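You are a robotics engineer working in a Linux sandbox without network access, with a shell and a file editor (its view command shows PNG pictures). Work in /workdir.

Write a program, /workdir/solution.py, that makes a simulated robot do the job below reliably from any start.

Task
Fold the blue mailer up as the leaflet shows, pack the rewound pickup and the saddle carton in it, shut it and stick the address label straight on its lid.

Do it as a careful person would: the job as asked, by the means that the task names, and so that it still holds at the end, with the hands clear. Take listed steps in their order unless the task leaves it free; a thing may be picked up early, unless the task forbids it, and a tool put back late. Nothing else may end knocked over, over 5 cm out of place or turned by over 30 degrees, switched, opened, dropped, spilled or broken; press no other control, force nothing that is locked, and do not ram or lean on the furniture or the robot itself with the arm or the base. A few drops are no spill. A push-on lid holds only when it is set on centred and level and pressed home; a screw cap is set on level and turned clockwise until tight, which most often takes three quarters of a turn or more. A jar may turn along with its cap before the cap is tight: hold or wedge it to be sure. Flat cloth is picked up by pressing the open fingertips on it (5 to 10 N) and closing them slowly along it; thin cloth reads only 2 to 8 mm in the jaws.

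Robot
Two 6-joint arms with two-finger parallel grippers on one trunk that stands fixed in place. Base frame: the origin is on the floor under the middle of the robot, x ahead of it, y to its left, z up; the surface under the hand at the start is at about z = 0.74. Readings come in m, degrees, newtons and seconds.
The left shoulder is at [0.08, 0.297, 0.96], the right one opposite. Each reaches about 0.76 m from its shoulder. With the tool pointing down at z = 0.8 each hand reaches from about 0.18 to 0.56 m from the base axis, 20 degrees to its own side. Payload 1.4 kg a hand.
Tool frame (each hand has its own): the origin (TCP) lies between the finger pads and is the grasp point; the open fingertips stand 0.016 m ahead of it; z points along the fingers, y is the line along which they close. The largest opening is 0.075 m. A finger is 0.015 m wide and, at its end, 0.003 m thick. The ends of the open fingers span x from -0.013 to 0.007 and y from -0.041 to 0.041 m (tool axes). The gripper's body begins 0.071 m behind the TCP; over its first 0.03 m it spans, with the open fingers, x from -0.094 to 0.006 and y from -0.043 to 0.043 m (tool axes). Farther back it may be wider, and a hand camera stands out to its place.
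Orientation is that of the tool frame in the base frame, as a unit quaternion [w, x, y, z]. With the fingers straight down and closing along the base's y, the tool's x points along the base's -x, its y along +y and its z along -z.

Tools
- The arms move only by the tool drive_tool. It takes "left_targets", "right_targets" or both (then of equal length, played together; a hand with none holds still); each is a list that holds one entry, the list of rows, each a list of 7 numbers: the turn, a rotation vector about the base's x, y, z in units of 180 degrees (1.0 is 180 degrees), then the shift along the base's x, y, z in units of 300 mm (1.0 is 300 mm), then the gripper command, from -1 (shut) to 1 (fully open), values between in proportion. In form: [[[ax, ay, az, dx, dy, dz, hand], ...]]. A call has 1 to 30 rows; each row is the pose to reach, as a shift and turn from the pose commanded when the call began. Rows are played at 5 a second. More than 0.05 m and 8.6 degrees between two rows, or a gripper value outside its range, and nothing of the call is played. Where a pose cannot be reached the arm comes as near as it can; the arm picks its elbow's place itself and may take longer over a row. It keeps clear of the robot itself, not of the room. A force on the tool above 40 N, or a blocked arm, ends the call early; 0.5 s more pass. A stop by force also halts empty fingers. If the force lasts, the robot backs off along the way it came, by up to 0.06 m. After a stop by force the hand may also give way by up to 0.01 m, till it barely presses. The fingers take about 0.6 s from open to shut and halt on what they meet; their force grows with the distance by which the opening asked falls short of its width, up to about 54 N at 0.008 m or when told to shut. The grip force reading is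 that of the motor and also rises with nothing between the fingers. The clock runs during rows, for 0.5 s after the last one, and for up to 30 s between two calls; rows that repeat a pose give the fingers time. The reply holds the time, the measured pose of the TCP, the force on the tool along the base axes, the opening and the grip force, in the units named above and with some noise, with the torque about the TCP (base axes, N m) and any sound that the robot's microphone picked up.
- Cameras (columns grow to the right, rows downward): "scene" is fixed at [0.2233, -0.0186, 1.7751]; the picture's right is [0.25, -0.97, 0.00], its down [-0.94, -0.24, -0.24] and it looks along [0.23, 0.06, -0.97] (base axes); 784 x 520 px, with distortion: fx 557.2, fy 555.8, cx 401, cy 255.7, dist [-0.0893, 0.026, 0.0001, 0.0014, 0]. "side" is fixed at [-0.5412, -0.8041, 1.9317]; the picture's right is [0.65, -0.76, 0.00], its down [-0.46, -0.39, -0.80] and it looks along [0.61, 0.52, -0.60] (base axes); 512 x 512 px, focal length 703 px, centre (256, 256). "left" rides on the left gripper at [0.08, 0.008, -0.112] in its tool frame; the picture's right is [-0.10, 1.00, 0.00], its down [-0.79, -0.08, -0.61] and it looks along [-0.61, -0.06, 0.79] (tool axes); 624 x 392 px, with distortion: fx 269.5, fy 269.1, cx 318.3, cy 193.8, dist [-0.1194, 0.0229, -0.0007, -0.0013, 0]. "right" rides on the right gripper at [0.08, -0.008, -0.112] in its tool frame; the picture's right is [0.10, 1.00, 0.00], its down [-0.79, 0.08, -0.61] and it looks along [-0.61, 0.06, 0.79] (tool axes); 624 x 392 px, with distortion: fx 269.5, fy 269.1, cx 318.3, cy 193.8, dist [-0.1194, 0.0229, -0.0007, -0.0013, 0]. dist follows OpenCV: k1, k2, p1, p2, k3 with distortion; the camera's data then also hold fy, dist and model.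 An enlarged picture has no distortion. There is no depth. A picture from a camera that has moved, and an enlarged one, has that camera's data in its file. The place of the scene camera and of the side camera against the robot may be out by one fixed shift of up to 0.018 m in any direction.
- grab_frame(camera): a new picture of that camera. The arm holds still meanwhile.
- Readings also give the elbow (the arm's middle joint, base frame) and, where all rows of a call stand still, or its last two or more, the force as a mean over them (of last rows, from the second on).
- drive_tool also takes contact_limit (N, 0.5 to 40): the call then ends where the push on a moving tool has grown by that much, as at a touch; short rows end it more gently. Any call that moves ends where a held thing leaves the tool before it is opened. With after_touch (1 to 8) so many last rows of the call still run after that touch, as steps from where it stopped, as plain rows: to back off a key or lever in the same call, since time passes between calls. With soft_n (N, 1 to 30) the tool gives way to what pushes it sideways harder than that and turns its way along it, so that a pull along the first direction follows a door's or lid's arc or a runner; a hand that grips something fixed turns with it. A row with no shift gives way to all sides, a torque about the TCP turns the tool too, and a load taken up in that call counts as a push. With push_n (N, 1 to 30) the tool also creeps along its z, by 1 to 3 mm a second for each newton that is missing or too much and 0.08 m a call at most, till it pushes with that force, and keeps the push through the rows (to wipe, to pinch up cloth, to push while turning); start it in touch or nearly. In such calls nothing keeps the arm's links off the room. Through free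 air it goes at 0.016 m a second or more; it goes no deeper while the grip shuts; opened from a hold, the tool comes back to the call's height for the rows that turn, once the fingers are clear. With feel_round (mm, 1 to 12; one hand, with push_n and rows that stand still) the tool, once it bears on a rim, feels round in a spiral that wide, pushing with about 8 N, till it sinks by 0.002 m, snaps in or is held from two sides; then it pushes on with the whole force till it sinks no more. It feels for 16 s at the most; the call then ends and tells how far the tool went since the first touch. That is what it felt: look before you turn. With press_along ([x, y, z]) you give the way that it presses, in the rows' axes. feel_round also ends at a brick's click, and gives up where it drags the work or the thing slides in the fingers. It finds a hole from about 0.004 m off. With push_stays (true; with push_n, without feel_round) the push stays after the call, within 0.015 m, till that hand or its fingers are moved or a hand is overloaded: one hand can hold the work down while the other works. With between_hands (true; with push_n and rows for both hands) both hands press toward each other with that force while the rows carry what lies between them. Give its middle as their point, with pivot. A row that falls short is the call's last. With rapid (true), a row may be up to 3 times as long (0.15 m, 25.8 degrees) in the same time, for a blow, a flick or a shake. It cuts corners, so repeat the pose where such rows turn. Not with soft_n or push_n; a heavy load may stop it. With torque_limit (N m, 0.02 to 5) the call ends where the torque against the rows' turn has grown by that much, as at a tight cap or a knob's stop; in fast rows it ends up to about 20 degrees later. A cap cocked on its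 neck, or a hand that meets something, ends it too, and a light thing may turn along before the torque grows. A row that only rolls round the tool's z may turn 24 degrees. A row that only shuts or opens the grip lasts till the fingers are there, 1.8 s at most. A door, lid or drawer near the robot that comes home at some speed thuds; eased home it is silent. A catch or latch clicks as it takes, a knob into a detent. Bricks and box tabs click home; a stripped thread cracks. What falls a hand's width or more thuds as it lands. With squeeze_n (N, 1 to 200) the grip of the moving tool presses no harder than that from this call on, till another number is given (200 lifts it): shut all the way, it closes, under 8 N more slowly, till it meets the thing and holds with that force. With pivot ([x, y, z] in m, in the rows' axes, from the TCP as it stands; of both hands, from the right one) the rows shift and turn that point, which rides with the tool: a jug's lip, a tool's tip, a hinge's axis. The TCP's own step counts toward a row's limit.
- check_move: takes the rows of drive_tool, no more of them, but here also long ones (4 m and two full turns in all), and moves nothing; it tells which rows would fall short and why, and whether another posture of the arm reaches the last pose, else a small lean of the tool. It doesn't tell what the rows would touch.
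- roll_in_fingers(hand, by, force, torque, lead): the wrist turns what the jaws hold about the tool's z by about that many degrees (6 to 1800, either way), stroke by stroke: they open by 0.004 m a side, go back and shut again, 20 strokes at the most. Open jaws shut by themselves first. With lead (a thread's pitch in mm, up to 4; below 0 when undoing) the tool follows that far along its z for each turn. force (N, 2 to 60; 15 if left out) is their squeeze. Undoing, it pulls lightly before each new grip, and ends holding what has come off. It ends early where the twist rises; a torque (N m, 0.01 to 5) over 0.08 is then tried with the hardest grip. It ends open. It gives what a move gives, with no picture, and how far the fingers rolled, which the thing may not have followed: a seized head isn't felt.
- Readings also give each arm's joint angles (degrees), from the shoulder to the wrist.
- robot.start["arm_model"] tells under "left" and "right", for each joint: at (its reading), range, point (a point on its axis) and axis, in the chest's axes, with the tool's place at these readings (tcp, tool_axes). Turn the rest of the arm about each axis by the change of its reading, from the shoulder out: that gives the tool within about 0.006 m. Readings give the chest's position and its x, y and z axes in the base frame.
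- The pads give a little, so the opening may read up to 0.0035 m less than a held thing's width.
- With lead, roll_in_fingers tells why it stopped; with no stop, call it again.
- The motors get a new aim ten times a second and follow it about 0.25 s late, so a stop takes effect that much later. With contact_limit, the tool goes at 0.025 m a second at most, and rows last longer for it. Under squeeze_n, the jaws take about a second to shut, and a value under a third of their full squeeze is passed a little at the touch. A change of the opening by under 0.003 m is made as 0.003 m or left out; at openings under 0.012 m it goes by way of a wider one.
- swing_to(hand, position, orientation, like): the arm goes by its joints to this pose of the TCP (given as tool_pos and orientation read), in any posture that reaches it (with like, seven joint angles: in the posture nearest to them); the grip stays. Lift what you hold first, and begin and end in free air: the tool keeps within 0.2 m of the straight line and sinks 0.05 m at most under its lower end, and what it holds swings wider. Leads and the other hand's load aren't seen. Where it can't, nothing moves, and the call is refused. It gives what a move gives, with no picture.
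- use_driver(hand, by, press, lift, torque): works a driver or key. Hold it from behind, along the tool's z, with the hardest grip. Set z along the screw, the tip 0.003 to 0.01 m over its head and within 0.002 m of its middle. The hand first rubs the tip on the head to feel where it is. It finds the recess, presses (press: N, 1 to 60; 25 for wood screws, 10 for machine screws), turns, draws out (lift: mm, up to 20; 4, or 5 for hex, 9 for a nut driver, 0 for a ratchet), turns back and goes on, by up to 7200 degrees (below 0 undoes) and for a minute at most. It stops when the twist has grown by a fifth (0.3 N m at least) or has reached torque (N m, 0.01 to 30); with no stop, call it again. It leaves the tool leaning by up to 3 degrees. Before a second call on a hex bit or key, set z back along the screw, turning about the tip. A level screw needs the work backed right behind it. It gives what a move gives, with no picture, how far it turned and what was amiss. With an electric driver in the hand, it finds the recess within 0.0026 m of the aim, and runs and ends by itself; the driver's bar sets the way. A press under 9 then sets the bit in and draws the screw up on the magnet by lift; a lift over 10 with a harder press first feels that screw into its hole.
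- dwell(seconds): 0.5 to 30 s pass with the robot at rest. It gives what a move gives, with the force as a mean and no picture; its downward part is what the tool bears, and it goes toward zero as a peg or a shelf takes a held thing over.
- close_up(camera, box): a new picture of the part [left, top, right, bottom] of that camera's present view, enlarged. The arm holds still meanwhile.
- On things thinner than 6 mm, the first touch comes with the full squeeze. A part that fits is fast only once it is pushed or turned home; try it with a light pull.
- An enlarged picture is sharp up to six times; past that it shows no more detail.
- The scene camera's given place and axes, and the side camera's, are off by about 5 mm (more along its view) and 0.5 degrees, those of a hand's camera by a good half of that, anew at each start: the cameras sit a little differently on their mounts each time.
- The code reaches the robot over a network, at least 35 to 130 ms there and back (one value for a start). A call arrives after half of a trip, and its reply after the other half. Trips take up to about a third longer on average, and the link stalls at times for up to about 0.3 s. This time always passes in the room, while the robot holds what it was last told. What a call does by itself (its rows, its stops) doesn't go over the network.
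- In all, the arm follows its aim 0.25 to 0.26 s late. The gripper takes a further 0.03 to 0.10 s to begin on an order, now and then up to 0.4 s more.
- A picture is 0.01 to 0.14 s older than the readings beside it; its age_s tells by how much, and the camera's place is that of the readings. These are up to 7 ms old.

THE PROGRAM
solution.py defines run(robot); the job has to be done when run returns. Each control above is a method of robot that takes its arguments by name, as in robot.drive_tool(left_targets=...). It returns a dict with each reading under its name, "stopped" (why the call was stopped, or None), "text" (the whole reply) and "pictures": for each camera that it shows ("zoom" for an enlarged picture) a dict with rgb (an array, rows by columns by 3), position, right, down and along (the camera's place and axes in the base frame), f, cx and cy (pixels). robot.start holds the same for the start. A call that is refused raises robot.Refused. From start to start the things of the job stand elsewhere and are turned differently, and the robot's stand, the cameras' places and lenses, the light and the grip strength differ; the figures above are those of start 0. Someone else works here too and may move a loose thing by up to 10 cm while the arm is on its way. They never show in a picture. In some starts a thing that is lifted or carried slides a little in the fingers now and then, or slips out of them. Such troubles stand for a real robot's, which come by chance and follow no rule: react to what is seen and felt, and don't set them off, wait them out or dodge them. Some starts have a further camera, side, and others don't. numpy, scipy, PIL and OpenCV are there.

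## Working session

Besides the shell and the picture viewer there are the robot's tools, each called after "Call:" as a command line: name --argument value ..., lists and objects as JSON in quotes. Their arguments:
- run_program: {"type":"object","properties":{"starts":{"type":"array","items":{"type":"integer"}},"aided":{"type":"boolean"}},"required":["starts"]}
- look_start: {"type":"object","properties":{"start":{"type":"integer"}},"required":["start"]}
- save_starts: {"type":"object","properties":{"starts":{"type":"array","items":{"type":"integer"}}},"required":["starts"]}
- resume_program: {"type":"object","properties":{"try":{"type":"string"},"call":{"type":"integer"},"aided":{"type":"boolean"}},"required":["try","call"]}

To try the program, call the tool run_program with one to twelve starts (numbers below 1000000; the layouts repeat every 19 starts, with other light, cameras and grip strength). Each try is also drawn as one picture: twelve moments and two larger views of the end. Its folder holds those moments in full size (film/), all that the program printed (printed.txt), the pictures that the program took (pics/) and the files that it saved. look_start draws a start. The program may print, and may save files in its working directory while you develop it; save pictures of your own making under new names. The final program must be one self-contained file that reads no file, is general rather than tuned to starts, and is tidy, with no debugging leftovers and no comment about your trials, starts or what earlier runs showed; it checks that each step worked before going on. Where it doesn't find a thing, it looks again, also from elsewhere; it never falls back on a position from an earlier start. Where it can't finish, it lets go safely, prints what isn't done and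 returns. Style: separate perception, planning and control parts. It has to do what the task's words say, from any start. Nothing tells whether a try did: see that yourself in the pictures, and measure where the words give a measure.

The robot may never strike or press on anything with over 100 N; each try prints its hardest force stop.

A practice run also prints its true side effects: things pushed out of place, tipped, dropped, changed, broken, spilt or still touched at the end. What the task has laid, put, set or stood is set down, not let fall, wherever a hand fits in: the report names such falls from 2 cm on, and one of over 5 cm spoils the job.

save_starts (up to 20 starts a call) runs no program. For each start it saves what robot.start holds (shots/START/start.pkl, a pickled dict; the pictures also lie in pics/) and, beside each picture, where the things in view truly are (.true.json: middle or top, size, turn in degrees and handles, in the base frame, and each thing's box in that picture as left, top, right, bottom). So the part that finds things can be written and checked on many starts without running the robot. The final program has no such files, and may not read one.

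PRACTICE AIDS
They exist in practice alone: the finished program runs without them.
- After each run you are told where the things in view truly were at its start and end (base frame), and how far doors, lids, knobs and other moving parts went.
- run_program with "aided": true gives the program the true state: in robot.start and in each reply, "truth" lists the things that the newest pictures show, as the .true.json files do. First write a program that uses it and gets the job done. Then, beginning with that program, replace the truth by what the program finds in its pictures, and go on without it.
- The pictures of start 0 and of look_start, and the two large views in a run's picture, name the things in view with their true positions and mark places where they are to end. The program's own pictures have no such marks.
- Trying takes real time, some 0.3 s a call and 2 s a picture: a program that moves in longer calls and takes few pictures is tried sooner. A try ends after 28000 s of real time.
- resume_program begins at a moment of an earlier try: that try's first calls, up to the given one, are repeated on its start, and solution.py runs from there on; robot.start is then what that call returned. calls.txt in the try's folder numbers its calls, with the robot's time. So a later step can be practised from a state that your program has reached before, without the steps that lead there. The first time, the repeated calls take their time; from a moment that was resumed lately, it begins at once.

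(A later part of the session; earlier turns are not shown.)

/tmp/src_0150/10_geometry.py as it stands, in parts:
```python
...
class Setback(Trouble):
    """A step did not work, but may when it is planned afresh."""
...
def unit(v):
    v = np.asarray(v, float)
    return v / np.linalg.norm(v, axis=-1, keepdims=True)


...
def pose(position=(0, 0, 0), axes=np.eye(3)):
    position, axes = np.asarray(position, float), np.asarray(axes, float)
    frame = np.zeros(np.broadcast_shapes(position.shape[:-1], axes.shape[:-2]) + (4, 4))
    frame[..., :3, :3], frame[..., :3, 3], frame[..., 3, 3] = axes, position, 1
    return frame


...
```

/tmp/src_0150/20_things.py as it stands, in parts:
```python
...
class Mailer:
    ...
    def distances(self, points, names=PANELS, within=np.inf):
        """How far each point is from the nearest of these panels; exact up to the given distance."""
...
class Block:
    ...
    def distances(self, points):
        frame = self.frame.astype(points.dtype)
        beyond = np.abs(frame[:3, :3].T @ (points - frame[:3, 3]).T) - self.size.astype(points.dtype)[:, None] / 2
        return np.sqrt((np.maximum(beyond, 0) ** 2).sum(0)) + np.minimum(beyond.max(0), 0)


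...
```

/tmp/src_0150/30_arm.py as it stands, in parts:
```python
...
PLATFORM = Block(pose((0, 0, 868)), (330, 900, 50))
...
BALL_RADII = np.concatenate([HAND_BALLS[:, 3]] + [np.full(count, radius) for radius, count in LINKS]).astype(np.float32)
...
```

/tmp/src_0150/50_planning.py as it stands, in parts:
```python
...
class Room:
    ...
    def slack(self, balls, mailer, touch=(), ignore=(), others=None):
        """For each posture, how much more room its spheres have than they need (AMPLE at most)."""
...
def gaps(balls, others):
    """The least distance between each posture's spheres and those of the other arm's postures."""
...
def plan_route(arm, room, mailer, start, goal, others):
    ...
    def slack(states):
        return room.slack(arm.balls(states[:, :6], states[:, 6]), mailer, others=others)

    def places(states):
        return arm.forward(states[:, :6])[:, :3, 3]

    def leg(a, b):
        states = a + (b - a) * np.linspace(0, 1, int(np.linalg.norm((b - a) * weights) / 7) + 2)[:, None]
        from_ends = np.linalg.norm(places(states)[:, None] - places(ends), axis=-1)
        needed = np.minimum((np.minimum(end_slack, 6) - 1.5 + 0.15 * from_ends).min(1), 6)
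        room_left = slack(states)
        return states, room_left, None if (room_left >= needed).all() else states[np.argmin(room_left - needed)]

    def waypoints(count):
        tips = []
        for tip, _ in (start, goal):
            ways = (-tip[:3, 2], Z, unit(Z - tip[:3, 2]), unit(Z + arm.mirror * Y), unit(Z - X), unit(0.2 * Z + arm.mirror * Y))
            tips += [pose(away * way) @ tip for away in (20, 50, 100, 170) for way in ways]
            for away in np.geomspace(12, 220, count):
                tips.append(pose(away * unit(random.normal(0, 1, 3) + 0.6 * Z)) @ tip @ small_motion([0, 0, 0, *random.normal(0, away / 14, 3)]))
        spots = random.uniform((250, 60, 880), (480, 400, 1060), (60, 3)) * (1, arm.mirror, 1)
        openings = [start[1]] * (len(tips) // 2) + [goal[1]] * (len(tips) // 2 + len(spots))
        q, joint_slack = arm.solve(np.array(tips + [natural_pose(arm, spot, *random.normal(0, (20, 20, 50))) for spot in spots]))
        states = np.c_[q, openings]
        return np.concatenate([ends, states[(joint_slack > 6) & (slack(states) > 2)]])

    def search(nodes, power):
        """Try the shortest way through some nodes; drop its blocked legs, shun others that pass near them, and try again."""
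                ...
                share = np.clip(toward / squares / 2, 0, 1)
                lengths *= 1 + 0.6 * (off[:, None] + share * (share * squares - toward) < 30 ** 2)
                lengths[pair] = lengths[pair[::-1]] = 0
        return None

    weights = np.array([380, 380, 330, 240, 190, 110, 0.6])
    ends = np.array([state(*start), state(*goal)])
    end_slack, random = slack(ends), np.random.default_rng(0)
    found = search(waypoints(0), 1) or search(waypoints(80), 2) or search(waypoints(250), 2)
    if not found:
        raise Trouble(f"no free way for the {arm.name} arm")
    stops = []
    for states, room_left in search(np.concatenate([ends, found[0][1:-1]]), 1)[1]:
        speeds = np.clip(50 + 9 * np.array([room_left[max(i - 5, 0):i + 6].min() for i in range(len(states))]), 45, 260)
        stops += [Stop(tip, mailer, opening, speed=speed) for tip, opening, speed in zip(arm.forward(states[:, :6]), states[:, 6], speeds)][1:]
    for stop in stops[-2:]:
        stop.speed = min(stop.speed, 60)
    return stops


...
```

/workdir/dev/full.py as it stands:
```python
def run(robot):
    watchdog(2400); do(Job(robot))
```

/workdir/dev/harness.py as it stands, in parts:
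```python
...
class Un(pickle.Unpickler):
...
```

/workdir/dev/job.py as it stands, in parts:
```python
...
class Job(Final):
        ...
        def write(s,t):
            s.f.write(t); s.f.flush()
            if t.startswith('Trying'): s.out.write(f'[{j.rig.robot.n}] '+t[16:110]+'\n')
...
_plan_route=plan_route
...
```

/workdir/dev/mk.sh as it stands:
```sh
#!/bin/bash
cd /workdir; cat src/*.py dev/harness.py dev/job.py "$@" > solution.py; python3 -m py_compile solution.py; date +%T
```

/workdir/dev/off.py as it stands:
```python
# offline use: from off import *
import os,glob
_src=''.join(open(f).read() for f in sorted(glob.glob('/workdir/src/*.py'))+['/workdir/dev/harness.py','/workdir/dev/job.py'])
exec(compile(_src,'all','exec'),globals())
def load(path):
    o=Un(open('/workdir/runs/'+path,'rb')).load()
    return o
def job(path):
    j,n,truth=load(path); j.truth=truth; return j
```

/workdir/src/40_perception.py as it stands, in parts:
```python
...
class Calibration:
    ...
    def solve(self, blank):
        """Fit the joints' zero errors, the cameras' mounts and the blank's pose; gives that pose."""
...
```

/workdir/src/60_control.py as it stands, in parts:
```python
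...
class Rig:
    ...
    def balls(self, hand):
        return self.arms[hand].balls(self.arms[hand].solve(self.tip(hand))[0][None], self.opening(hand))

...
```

Call:
resume_program --try "079_start3" --call 93 --aided true

```text
start 3: the program ran to its end; ended at 248 s after 3 calls; force stops 0; side effects: ret box is still touched; picture: runs/080_start3/film.png
truly, at the start (base frame, m): blue mailer middle [0.355, -0.138, 0.741], turned -66.0 degrees; rewound pickup middle [0.29, 0.15, 0.748], turned 126.0 degrees; blue mailer inside top [0.358, -0.136, 0.743], turned -66.0 degrees; saddle carton middle [0.476, 0.147, 0.748], turned 41.0 degrees; address label middle [0.341, -0.446, 0.815], turned -94.0 degrees; blue mailer right front ear middle [0.325, -0.263, 0.741], turned to -0.0 degrees (shut 90.0, open 0.0); blue mailer front wall middle [0.282, -0.171, 0.741], turned to 0.0 degrees (shut 90.0, open 0.0); blue mailer right outer wall middle [0.401, -0.24, 0.741], turned to -0.0 degrees (shut 90.0, open 0.0); blue mailer right wall top middle [0.414, -0.27, 0.741], turned to -0.0 degrees (shut 90.0, open 0.0); blue mailer right inner wall middle [0.427, -0.298, 0.741], turned to -0.0 degrees (shut 90.0, open 0.0); label feeder middle [0.383, -0.45, 0.777], turned -94.0 degrees; blue mailer right back ear middle [0.469, -0.198, 0.741], turned to 0.0 degrees (shut 90.0, open 0.0); blue mailer left front ear middle [0.241, -0.077, 0.741], turned to -0.0 degrees (shut 90.0, open 0.0); blue mailer back wall middle [0.428, -0.104, 0.741], turned to -0.0 degrees (shut 90.0, open 0.0); blue mailer left outer wall middle [0.309, -0.035, 0.741], turned to -0.0 degrees (shut 90.0, open 0.0); blue mailer left wall top middle [0.295, -0.006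, 0.741], turned to -0.0 degrees (shut 90.0, open 0.0)
truly, at the end (base frame, m): blue mailer middle [0.387, -0.006, 0.741], turned -91.0 degrees; rewound pickup middle [0.572, 0.194, 0.748], turned 179.0 degrees; blue mailer inside top [0.391, -0.006, 0.743], turned -91.0 degrees; saddle carton middle [0.553, 0.12, 0.748], turned 0.0 degrees; address label middle [0.341, -0.446, 0.815], turned -94.0 degrees; blue mailer back wall middle [0.457, -0.006, 0.764], turned to 49.5 degrees (shut 90.0, open 0.0); blue mailer front wall middle [0.318, -0.005, 0.764], turned to 53.1 degrees (shut 90.0, open 0.0); blue mailer right back ear middle [0.455, -0.109, 0.762], turned to 0.1 degrees (shut 90.0, open 0.0); blue mailer right outer wall middle [0.386, -0.118, 0.742], turned to 0.2 degrees (shut 90.0, open 0.0); blue mailer left back ear middle [0.456, 0.096, 0.763], turned to 4.1 degrees (shut 90.0, open 0.0); blue mailer lid middle [0.509, -0.007, 0.824], turned to -0.2 degrees (shut 90.0, open 0.0); blue mailer left outer wall middle [0.388, 0.107, 0.742], turned to 0.2 degrees (shut 90.0, open 0.0); blue mailer right front ear middle [0.318, -0.107, 0.764], turned to 0.0 degrees (shut 90.0, open 0.0); blue mailer left front ear middle [0.32, 0.098, 0.764], turned to 0.0 degrees (shut 90.0, open 0.0); blue mailer right wall top middle [0.386, -0.15, 0.742], turned to -0.0 degrees (shut 90.0, open 0.0); blue mailer right lid wing middle [0.508, -0.1, 0.824], turned to 0.1 degrees (shut 90.0, open 0.0)
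truly, parts that move: blue mailer right front ear turns from 90 (shut) to 0 (open) degrees: -0 at the start, -0 to -0 on the way, 0 at the end; blue mailer front wall turns from 90 (shut) to 0 (open) degrees: 0 at the start, 0 to 98.3 on the way, 53.1 at the end; blue mailer right outer wall turns from 90 (shut) to 0 (open) degrees: -0 at the start, -0 to 0.2 on the way, 0.2 at the end; blue mailer right wall top turns from 90 (shut) to 0 (open) degrees: -0 at the start, -0 to -0 on the way, -0 at the end; blue mailer right inner wall turns from 90 (shut) to 0 (open) degrees: -0 at the start, -0 to -0 on the way, -0 at the end; blue mailer right back ear turns from 90 (shut) to 0 (open) degrees: 0 at the start, 0 to 0.1 on the way, 0.1 at the end; blue mailer left front ear turns from 90 (shut) to 0 (open) degrees: -0 at the start, -0 to -0 on the way, 0 at the end; blue mailer back wall turns from 90 (shut) to 0 (open) degrees: -0 at the start, -0 to 99 on the way, 49.5 at the end
FAILED raise_walls [96] Trouble('no free way for the left arm') 20s
```

```bash
cd /workdir; ls runs/080_start3; cat > /tmp/a.py <<'E'
import sys; sys.path.insert(0,'/workdir/dev')
from off import *
a=Un(open(glob.glob('/workdir/runs/080_start3/route_*')[0],'rb')).load()
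arm,room,mailer,start,goal,others=a
for tip,o in (start,goal):
    q,sl=arm.solve(tip); b=arm.balls(q[None],o); print(np.degrees(q),sl,room.slack(b,mailer),gaps(b,others),o)
print(arm.load, start[0][:3,3], goal[0][:3,3])
q0=arm.solve(start[0])[0]; q1=arm.solve(goal[0])[0]
for s in np.linspace(0,1,21):
    b=arm.balls((q0+(q1-q0)*s)[None],0); print(round(s,2),room.slack(b,mailer),gaps(b,others))
E
python3 /tmp/a.py
```

```text
calls.txt
ck_fail.pkl
film
film.png
log.txt
pics
printed.txt
route_3851.pkl
solution.py
views
[-28.   -3.   98.8  70.2  90.6  -0.1] 17.750371974701853 [13.1] [inf] 0.0
[ 62.   26.1 128.2   5.  102.3 -53. ] 46.82894417960685 [4.9] [69.8] 0.0
[[ -44.    0. -135.]
 [ -44.    0. -135.]
 [ -44.    0. -135.]
 [ -44.    0. -135.]] [302.2 431.3 999.2] [293.   18.1 764.4]
0.0 [13.1] [inf]
0.05 [13.1] [inf]
0.1 [13.1] [inf]
0.15 [13.1] [inf]
0.2 [13.1] [inf]
0.25 [13.1] [inf]
0.3 [13.1] [inf]
0.35 [13.1] [inf]
0.4 [13.1] [inf]
0.45 [13.1] [inf]
0.5 [13.1] [inf]
0.55 [13.1] [64.7]
0.6 [13.1] [39.7]
0.65 [13.1] [19.6]
0.7 [13.1] [7.]
0.75 [13.1] [-8.]
0.8 [13.1] [-6.8]
0.85 [13.1] [3.7]
0.9 [12.2] [26.2]
0.95 [-5.1] [50.9]
1.0 [4.9] [69.8]
```

```bash
cd /workdir && cat >> /tmp/a.py <<'E'
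tip=goal[0]
ways = (-tip[:3, 2], Z, unit(Z - tip[:3, 2]), unit(Z + arm.mirror * Y), unit(Z - X), unit(0.2 * Z + arm.mirror * Y),Y,-X)
for w in ways:
    o=[]
    for away in (3,6,10,15,20,35,50,100,170):
        q,sl=arm.solve(pose(away*w)@tip); b=arm.balls(q[None],0); 
        pl=(PLATFORM.distances(b[0])-BALL_RADII-14); 
        o.append(f'{room.slack(b,mailer)[0]:.0f}/{pl[:-19].min():.0f}/{gaps(b,others)[0]-14:.0f}')
    print(np.round(w,1),o)
E
python3 /tmp/a.py | tail -8
```

```text
[-0.4  0.2  0.9] ['4/4/56', '3/3/56', '1/1/56', '-0/-0/56', '-2/-2/57', '-7/-7/57', '-12/-12/54', '11/11/51', '13/49/61']
[0. 0. 1.] ['5/5/55', '5/5/53', '4/5/52', '4/5/50', '3/5/48', '5/5/43', '6/6/34', '13/39/10', '13/96/-7']
[-0.2  0.1  1. ] ['4/4/55', '4/4/54', '3/3/54', '2/2/53', '1/1/52', '-1/-1/50', '-3/-3/43', '13/28/29', '13/75/26']
[0.  0.7 0.7] ['5/5/56', '5/5/56', '5/5/56', '4/5/56', '4/5/56', '4/5/51', '5/5/48', '13/16/51', '13/56/84']
[-0.7  0.   0.7] ['3/3/57', '1/1/57', '-2/-2/59', '-6/-6/60', '-9/-9/62', '-20/-20/67', '-30/-30/71', '-21/-21/59', '-15/-15/74']
[0.  1.  0.2] ['5/5/57', '5/5/58', '5/5/59', '5/5/61', '5/5/63', '5/5/63', '5/5/65', '5/5/79', '5/5/116']
[0. 1. 0.] ['5/5/57', '5/5/58', '5/5/60', '5/5/63', '5/5/65', '5/5/64', '5/5/66', '5/5/83', '5/5/112']
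[-1. -0. -0.] ['2/2/58', '-1/-1/61', '-5/-5/64', '-10/-10/68', '-15/-15/73', '-30/-30/86', '-38/-38/92', '-54/-54/100', '-54/-54/130']
```

```bash
cd /workdir && ls runs/079_start3/pics | wc -l; ls -l --time-style=full-iso runs/079_start3/ck_* runs/079_start3/solution.py| awk '{print $7,$9}' | sort; awk '{print $4}' runs/079_start3/calls.txt | sort | uniq -c; nproc; free -g | head -2
```

```text
82
01:50:30.147296127 runs/079_start3/solution.py
01:51:22.928608725 runs/079_start3/ck_get_ready.pkl
01:51:32.060608335 runs/079_start3/ck_48.pkl
01:51:41.784607920 runs/079_start3/ck_56.pkl
01:51:42.188607902 runs/079_start3/ck_clear_table.pkl
01:51:59.492607163 runs/079_start3/ck_65.pkl
01:52:30.508605838 runs/079_start3/ck_78.pkl
01:52:43.652605277 runs/079_start3/ck_86.pkl
01:53:24.616603527 runs/079_start3/ck_93.pkl
      1 close_up
     58 drive_tool
      1 dwell
     36 grab_frame
2
               total        used        free      shared  buff/cache   available
Mem:               3           0           3           0           0           3
```

```bash
cd /workdir && python3 - <<'E'
p='src/50_planning.py'; s=open(p).read()
old=s[s.index("    def leg(a, b):"):s.index("    def waypoints(count):")]
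new='''    def needed(states):
        from_ends = np.linalg.norm(places(states)[:, None] - places(ends), axis=-1)
        return np.minimum((np.minimum(end_slack, 6) - 1.5 + 0.15 * from_ends).min(1), margin)

    def leg(a, b):
        states = a + (b - a) * np.linspace(0, 1, int(np.linalg.norm((b - a) * weights) / 7) + 2)[:, None]
        room_left = slack(states)
        short = needed(states) - room_left
        return states, room_left, states[short.argmax()] if short.max() > 0 else None

'''
s=s.replace(old,new)
s=s.replace("(slack(states) > 2)]])","(slack(states) > needed(states))]])")
old=s[s.index("    found = search(waypoints(0), 1)"):s.index("    stops = []\n    for states, room_left")]
new='''    for count, power, margin in ((0, 1, 6), (60, 2, 6), (0, 1, 2), (80, 2, 2), (250, 2, -1)):
        found = search(waypoints(count), power)
        if found:
            break
    else:
        raise Setback(f"no free way for the {arm.name} arm")
'''
s=s.replace(old,new)
open(p,'w').write(s)
E
cat >> /tmp/a.py <<'E'
t=time.time(); print(len(_plan_route(*a)),time.time()-t)
E
python3 /tmp/a.py | tail -1; dev/mk.sh dev/full.py
```

```text
[-1. -0. -0.] ['2/2/58', '-1/-1/61', '-5/-5/64', '-10/-10/68', '-15/-15/73', '-30/-30/86', '-38/-38/92', '-54/-54/100', '-54/-54/130']
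01:58:36Traceback (most recent call last):
  File "/tmp/a.py", line 20, in <module>
    t=time.time(); print(len(_plan_route(*a)),time.time()-t)
                             ^^^^^^^^^^^
NameError: name '_plan_route' is not defined. Did you mean: 'plan_route'?
```

Call:
run_program --starts '[3,1,7,9]' --aided true

```text
start 3: the program ran to its end; ended at 775 s after 269 calls; force stops 1, the hardest at 45 N; side effects: none; picture: runs/081_start3/film.png
truly, at the start (base frame, m): blue mailer middle [0.355, -0.138, 0.741], turned -66.0 degrees; rewound pickup middle [0.29, 0.15, 0.748], turned 126.0 degrees; blue mailer inside top [0.358, -0.136, 0.743], turned -66.0 degrees; saddle carton middle [0.476, 0.147, 0.748], turned 41.0 degrees; address label middle [0.341, -0.446, 0.815], turned -94.0 degrees; blue mailer right front ear middle [0.325, -0.263, 0.741], turned to -0.0 degrees (shut 90.0, open 0.0); blue mailer front wall middle [0.282, -0.171, 0.741], turned to 0.0 degrees (shut 90.0, open 0.0); blue mailer right outer wall middle [0.401, -0.24, 0.741], turned to -0.0 degrees (shut 90.0, open 0.0); blue mailer right wall top middle [0.414, -0.27, 0.741], turned to -0.0 degrees (shut 90.0, open 0.0); blue mailer right inner wall middle [0.427, -0.298, 0.741], turned to -0.0 degrees (shut 90.0, open 0.0); label feeder middle [0.383, -0.45, 0.777], turned -94.0 degrees; blue mailer right back ear middle [0.469, -0.198, 0.741], turned to 0.0 degrees (shut 90.0, open 0.0); blue mailer left front ear middle [0.241, -0.077, 0.741], turned to -0.0 degrees (shut 90.0, open 0.0); blue mailer back wall middle [0.428, -0.104, 0.741], turned to -0.0 degrees (shut 90.0, open 0.0); blue mailer left outer wall middle [0.309, -0.035, 0.741],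 turned to -0.0 degrees (shut 90.0, open 0.0); blue mailer left wall top middle [0.295, -0.006, 0.741], turned to -0.0 degrees (shut 90.0, open 0.0)
truly, at the end (base frame, m): blue mailer middle [0.278, -0.216, 0.817], turned 163.0 degrees; rewound pickup middle [0.572, 0.196, 0.748], turned 180.0 degrees; blue mailer inside top [0.279, -0.213, 0.819], turned 163.0 degrees; saddle carton middle [0.557, 0.12, 0.748], turned 0.0 degrees; address label middle [0.341, -0.446, 0.815], turned -94.0 degrees; label feeder middle [0.383, -0.45, 0.777], turned -94.0 degrees; blue mailer left back ear middle [0.366, -0.202, 0.825], turned to 89.4 degrees (shut 90.0, open 0.0); blue mailer left outer wall middle [0.365, -0.218, 0.8], turned to 89.6 degrees (shut 90.0, open 0.0); blue mailer left inner wall middle [0.359, -0.214, 0.799], turned to 99.1 degrees (shut 90.0, open 0.0); machine head middle [0.359, -0.591, 0.763], turned -86.0 degrees; blue mailer left front ear middle [0.356, -0.234, 0.777], turned to 89.4 degrees (shut 90.0, open 0.0); blue mailer back wall middle [0.294, -0.165, 0.843], turned to 89.7 degrees (shut 90.0, open 0.0); blue mailer front wall middle [0.276, -0.222, 0.758], turned to 89.7 degrees (shut 90.0, open 0.0); blue mailer left wall top middle [0.369, -0.193, 0.783], turned to 80.1 degrees (shut 90.0, open 0.0); blue mailer right back ear middle [0.212, -0.155, 0.825], turned to 86.2 degrees (shut 90.0, open 0.0); machine head middle [0.359, -0.645, 0.763], turned -96.0 degrees
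truly, parts that move: blue mailer right front ear turns from 90 (shut) to 0 (open) degrees: -0 at the start, -13.2 to 152.7 on the way, 87.9 at the end; blue mailer front wall turns from 90 (shut) to 0 (open) degrees: 0 at the start, 0 to 141.2 on the way, 89.7 at the end; blue mailer right outer wall turns from 90 (shut) to 0 (open) degrees: -0 at the start, -0.6 to 90.5 on the way, 52.6 at the end; blue mailer right wall top turns from 90 (shut) to 0 (open) degrees: -0 at the start, -0 to 99 on the way, 47.8 at the end; blue mailer right inner wall turns from 90 (shut) to 0 (open) degrees: -0 at the start, -0 to 120.1 on the way, 70.7 at the end; blue mailer right back ear turns from 90 (shut) to 0 (open) degrees: 0 at the start, -2.8 to 133 on the way, 86.2 at the end; blue mailer left front ear turns from 90 (shut) to 0 (open) degrees: -0 at the start, -13.2 to 153 on the way, 89.4 at the end; blue mailer back wall turns from 90 (shut) to 0 (open) degrees: -0 at the start, -0 to 98.6 on the way, 89.7 at the end
[245] pack the carton: the mailer is not as expected.
get_ready:40 clear_table:56 raise_walls:116 fold_ears:154 roll_sides:237 FAILED pack [269] Trouble('the mailer cannot be made out') 629s

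start 1: the program ran to its end; ended at 313 s after 115 calls; force stops 0; side effects: ret box is still touched; picture: runs/081_start1/film.png
truly, at the start (base frame, m): blue mailer middle [0.305, -0.059, 0.741], turned -92.0 degrees; rewound pickup middle [0.241, 0.216, 0.748], turned -56.0 degrees; blue mailer inside top [0.309, -0.059, 0.743], turned -92.0 degrees; saddle carton middle [0.501, 0.115, 0.748], turned 38.0 degrees; address label middle [0.454, -0.279, 0.815], turned -86.0 degrees; blue mailer right back ear middle [0.38, -0.164, 0.741], turned to 0.0 degrees (shut 90.0, open 0.0); blue mailer left inner wall middle [0.312, 0.117, 0.741], turned to -0.0 degrees (shut 90.0, open 0.0); blue mailer left wall top middle [0.311, 0.086, 0.741], turned to -0.0 degrees (shut 90.0, open 0.0); blue mailer left outer wall middle [0.309, 0.053, 0.741], turned to -0.0 degrees (shut 90.0, open 0.0); blue mailer right outer wall middle [0.3, -0.171, 0.741], turned to -0.0 degrees (shut 90.0, open 0.0); blue mailer right wall top middle [0.299, -0.204, 0.741], turned to -0.0 degrees (shut 90.0, open 0.0); blue mailer right inner wall middle [0.298, -0.235, 0.741], turned to -0.0 degrees (shut 90.0, open 0.0); blue mailer left front ear middle [0.23, 0.046, 0.741], turned to -0.0 degrees (shut 90.0, open 0.0); blue mailer left back ear middle [0.388, 0.04, 0.741], turned to 0.0 degrees (shut 90.0, open 0.0); blue mailer right lid wing middle [0.461, -0.158, 0.741], turned to 0.0 degrees (shut 90.0, open 0.0); blue mailer back wall middle [0.385, -0.062, 0.741], turned to -0.0 degrees (shut 90.0, open 0.0)
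truly, at the end (base frame, m): blue mailer middle [0.353, 0.082, 0.741], turned -108.0 degrees; rewound pickup middle [0.485, 0.235, 0.748], turned -89.0 degrees; blue mailer inside top [0.357, 0.08, 0.743], turned -108.0 degrees; saddle carton middle [0.565, 0.238, 0.748], turned 1.0 degrees; address label middle [0.454, -0.279, 0.815], turned -86.0 degrees; blue mailer back wall middle [0.421, 0.06, 0.763], turned to 48.2 degrees (shut 90.0, open 0.0); blue mailer front wall middle [0.287, 0.103, 0.763], turned to 49.9 degrees (shut 90.0, open 0.0); blue mailer right front ear middle [0.256, 0.006, 0.763], turned to 0.6 degrees (shut 90.0, open 0.0); blue mailer left back ear middle [0.445, 0.158, 0.767], turned to 20.9 degrees (shut 90.0, open 0.0); blue mailer left outer wall middle [0.388, 0.189, 0.742], turned to 0.4 degrees (shut 90.0, open 0.0); blue mailer lid middle [0.471, 0.043, 0.822], turned to 0.0 degrees (shut 90.0, open 0.0); blue mailer right back ear middle [0.386, -0.037, 0.764], turned to 6.7 degrees (shut 90.0, open 0.0); blue mailer right outer wall middle [0.318, -0.025, 0.742], turned to 0.2 degrees (shut 90.0, open 0.0); blue mailer left front ear middle [0.319, 0.2, 0.763], turned to 0.2 degrees (shut 90.0, open 0.0); blue mailer left wall top middle [0.398, 0.219, 0.742], turned to 0.9 degrees (shut 90.0, open 0.0); blue mailer left lid wing middle [0.5, 0.132, 0.822], turned to 0.1 degrees (shut 90.0, open 0.0)
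truly, parts that move: blue mailer right back ear turns from 90 (shut) to 0 (open) degrees: 0 at the start, -4.2 to 46.4 on the way, 6.7 at the end; blue mailer left inner wall turns from 90 (shut) to 0 (open) degrees: -0 at the start, -0 to -0 on the way, -0 at the end; blue mailer left wall top turns from 90 (shut) to 0 (open) degrees: -0 at the start, -0 to 1 on the way, 0.9 at the end; blue mailer left outer wall turns from 90 (shut) to 0 (open) degrees: -0 at the start, -0.2 to 0.4 on the way, 0.4 at the end; blue mailer right outer wall turns from 90 (shut) to 0 (open) degrees: -0 at the start, -0 to 0.7 on the way, 0.2 at the end; blue mailer right wall top turns from 90 (shut) to 0 (open) degrees: -0 at the start, -0 to -0 on the way, 0 at the end; blue mailer right inner wall turns from 90 (shut) to 0 (open) degrees: -0 at the start, -0 to -0 on the way, -0 at the end; blue mailer left front ear turns from 90 (shut) to 0 (open) degrees: -0 at the start, -0 to 0.2 on the way, 0.2 at the end
solution.py:2636: RuntimeWarning: invalid value encountered in arccos
  o=[f'{np.degrees(np.arccos(-T[2,2])):.0f}@{f(-T[:3,2])}c{f(T[:3,0])}' for T in (I@x.pose for x in stops)]
get_ready:40 clear_table:56 FAILED raise_walls [115] Trouble('the right arm does not get through') 272s

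start 7: the program ran to its end; ended at 290 s after 107 calls; force stops 0; side effects: ret box is still touched; picture: runs/081_start7/film.png
truly, at the start (base frame, m): blue mailer middle [0.234, -0.015, 0.741], turned -70.0 degrees; rewound pickup middle [0.356, 0.325, 0.748], turned 11.0 degrees; blue mailer inside top [0.237, -0.014, 0.743], turned -70.0 degrees; saddle carton middle [0.481, 0.313, 0.748], turned -137.0 degrees; address label middle [0.423, -0.294, 0.815], turned -74.0 degrees; blue mailer right outer wall middle [0.272, -0.121, 0.741], turned to -0.0 degrees (shut 90.0, open 0.0); blue mailer right back ear middle [0.343, -0.085, 0.741], turned to 0.0 degrees (shut 90.0, open 0.0); blue mailer back wall middle [0.31, 0.012, 0.741], turned to -0.0 degrees (shut 90.0, open 0.0); blue mailer right wall top middle [0.283, -0.152, 0.741], turned to -0.0 degrees (shut 90.0, open 0.0); blue mailer right front ear middle [0.194, -0.139, 0.741], turned to -0.0 degrees (shut 90.0, open 0.0); blue mailer front wall middle [0.158, -0.043, 0.741], turned to 0.0 degrees (shut 90.0, open 0.0); blue mailer right inner wall middle [0.294, -0.181, 0.741], turned to -0.0 degrees (shut 90.0, open 0.0); blue mailer left back ear middle [0.273, 0.108, 0.741], turned to 0.0 degrees (shut 90.0, open 0.0); blue mailer left lid wing middle [0.352, 0.127, 0.741], turned to 0.0 degrees (shut 90.0, open 0.0); blue mailer right lid wing middle [0.416, -0.048, 0.741], turned to 0.0 degrees (shut 90.0, open 0.0); blue mailer lid middle [0.384, 0.039, 0.741], turned to -0.0 degrees (shut 90.0, open 0.0)
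truly, at the end (base frame, m): blue mailer middle [0.386, 0.065, 0.741], turned -80.0 degrees; rewound pickup middle [0.356, 0.325, 0.748], turned 11.0 degrees; blue mailer inside top [0.39, 0.066, 0.743], turned -80.0 degrees; saddle carton middle [0.481, 0.313, 0.748], turned -137.0 degrees; address label middle [0.423, -0.294, 0.815], turned -74.0 degrees; blue mailer back wall middle [0.458, 0.078, 0.761], turned to 42.5 degrees (shut 90.0, open 0.0); blue mailer left front ear middle [0.301, 0.154, 0.764], turned to 1.0 degrees (shut 90.0, open 0.0); blue mailer front wall middle [0.318, 0.053, 0.764], turned to 52.7 degrees (shut 90.0, open 0.0); blue mailer right back ear middle [0.469, -0.022, 0.766], turned to 22.4 degrees (shut 90.0, open 0.0); blue mailer right outer wall middle [0.406, -0.046, 0.742], turned to 0.2 degrees (shut 90.0, open 0.0); blue mailer left outer wall middle [0.366, 0.176, 0.742], turned to 0.4 degrees (shut 90.0, open 0.0); blue mailer lid middle [0.515, 0.089, 0.814], turned to -0.1 degrees (shut 90.0, open 0.0); blue mailer left back ear middle [0.437, 0.178, 0.762], turned to 5.9 degrees (shut 90.0, open 0.0); blue mailer left wall top middle [0.36, 0.207, 0.742], turned to 0.5 degrees (shut 90.0, open 0.0); blue mailer right front ear middle [0.337, -0.048, 0.763], turned to 0.0 degrees (shut 90.0, open 0.0); blue mailer left inner wall middle [0.354, 0.238, 0.743], turned to 0.4 degrees (shut 90.0, open 0.0)
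truly, parts that move: blue mailer right outer wall turns from 90 (shut) to 0 (open) degrees: -0 at the start, -0 to 0.2 on the way, 0.2 at the end; blue mailer right back ear turns from 90 (shut) to 0 (open) degrees: 0 at the start, 0 to 45.8 on the way, 22.4 at the end; blue mailer back wall turns from 90 (shut) to 0 (open) degrees: -0 at the start, -0.1 to 87.3 on the way, 42.5 at the end; blue mailer right wall top turns from 90 (shut) to 0 (open) degrees: -0 at the start, -0.2 to -0 on the way, -0.2 at the end; blue mailer right front ear turns from 90 (shut) to 0 (open) degrees: -0 at the start, -0 to -0 on the way, 0 at the end; blue mailer front wall turns from 90 (shut) to 0 (open) degrees: 0 at the start, 0 to 99.7 on the way, 52.7 at the end; blue mailer right inner wall turns from 90 (shut) to 0 (open) degrees: -0 at the start, -0.1 to -0 on the way, -0.1 at the end; blue mailer left back ear turns from 90 (shut) to 0 (open) degrees: 0 at the start, -4.9 to 44.8 on the way, 5.9 at the end
get_ready:46 clear_table:46 FAILED raise_walls [107] Trouble('the left arm does not get through') 300s

start 9: the program ran to its end; ended at 804 s after 279 calls; force stops 0; side effects: none; picture: runs/081_start9/film.png
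truly, at the start (base frame, m): blue mailer middle [0.307, 0.011, 0.741], turned -108.0 degrees; rewound pickup middle [0.335, 0.272, 0.748], turned 177.0 degrees; blue mailer inside top [0.311, 0.01, 0.743], turned -108.0 degrees; saddle carton middle [0.468, 0.183, 0.748], turned 98.0 degrees; address label middle [0.476, -0.243, 0.815], turned -107.0 degrees; blue mailer left wall top middle [0.351, 0.149, 0.741], turned to -0.0 degrees (shut 90.0, open 0.0); blue mailer left inner wall middle [0.36, 0.179, 0.741], turned to -0.0 degrees (shut 90.0, open 0.0); blue mailer right back ear middle [0.351, -0.11, 0.741], turned to 0.0 degrees (shut 90.0, open 0.0); blue mailer right outer wall middle [0.273, -0.096, 0.741], turned to -0.0 degrees (shut 90.0, open 0.0); blue mailer left outer wall middle [0.341, 0.118, 0.741], turned to -0.0 degrees (shut 90.0, open 0.0); blue mailer right wall top middle [0.263, -0.127, 0.741], turned to -0.0 degrees (shut 90.0, open 0.0); blue mailer right inner wall middle [0.253, -0.157, 0.741], turned to -0.0 degrees (shut 90.0, open 0.0); blue mailer left back ear middle [0.413, 0.085, 0.741], turned to 0.0 degrees (shut 90.0, open 0.0); blue mailer back wall middle [0.384, -0.013, 0.741], turned to -0.0 degrees (shut 90.0, open 0.0); blue mailer left front ear middle [0.263, 0.133, 0.741], turned to -0.0 degrees (shut 90.0, open 0.0); blue mailer right lid wing middle [0.431, -0.126, 0.741], turned to 0.0 degrees (shut 90.0, open 0.0)
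truly, at the end (base frame, m): blue mailer middle [0.358, 0.082, 0.741], turned -80.0 degrees; rewound pickup middle [0.495, 0.298, 0.748], turned -180.0 degrees; blue mailer inside top [0.362, 0.083, 0.743], turned -80.0 degrees; saddle carton middle [0.577, 0.268, 0.748], turned 137.0 degrees; address label middle [0.476, -0.243, 0.815], turned -107.0 degrees; machine head middle [0.359, -0.491, 0.763], turned -86.0 degrees; machine head middle [0.359, -0.545, 0.763], turned -96.0 degrees; blue mailer left inner wall middle [0.337, 0.205, 0.821], turned to 26.0 degrees (shut 90.0, open 0.0); machine head middle [0.359, -0.595, 0.763], turned -87.0 degrees; blue mailer left lid wing middle [0.413, 0.187, 0.848], turned to 0.1 degrees (shut 90.0, open 0.0); blue mailer left wall top middle [0.337, 0.201, 0.79], turned to 7.4 degrees (shut 90.0, open 0.0); machine head middle [0.359, -0.649, 0.763], turned -93.0 degrees; blue mailer left outer wall middle [0.341, 0.182, 0.765], turned to 52.3 degrees (shut 90.0, open 0.0); blue mailer left back ear middle [0.378, 0.169, 0.773], turned to 84.9 degrees (shut 90.0, open 0.0); label feeder middle [0.517, -0.256, 0.777], turned -107.0 degrees; blue mailer left front ear middle [0.312, 0.155, 0.772], turned to 91.6 degrees (shut 90.0, open 0.0)
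truly, parts that move: blue mailer left wall top turns from 90 (shut) to 0 (open) degrees: -0 at the start, -0 to 20.7 on the way, 7.4 at the end; blue mailer left inner wall turns from 90 (shut) to 0 (open) degrees: -0 at the start, -0 to 48.7 on the way, 26 at the end; blue mailer right back ear turns from 90 (shut) to 0 (open) degrees: 0 at the start, -3.9 to 140.8 on the way, 80.9 at the end; blue mailer right outer wall turns from 90 (shut) to 0 (open) degrees: -0 at the start, -0.8 to 0.6 on the way, 0.1 at the end; blue mailer left outer wall turns from 90 (shut) to 0 (open) degrees: -0 at the start, -0.6 to 96.1 on the way, 52.3 at the end; blue mailer right wall top turns from 90 (shut) to 0 (open) degrees: -0 at the start, -0 to 2.3 on the way, 0.8 at the end; blue mailer right inner wall turns from 90 (shut) to 0 (open) degrees: -0 at the start, -0 to -0 on the way, -0 at the end; blue mailer left back ear turns from 90 (shut) to 0 (open) degrees: 0 at the start, -0.6 to 146.7 on the way, 84.9 at the end
solution.py:2636: RuntimeWarning: invalid value encountered in arccos
  o=[f'{np.degrees(np.arccos(-T[2,2])):.0f}@{f(-T[:3,2])}c{f(T[:3,0])}' for T in (I@x.pose for x in stops)]
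[221] latch the left wall: no place for the mailer where the card can be reached.
[250] latch the left wall: no way to reach the card.
[263] latch the left wall: no way to reach the card.
[274] latch the left wall: no way to reach the card.
get_ready:48 clear_table:64 raise_walls:151 fold_ears:199 FAILED roll_sides [279] Trouble('could not latch the left wall') 567s
```

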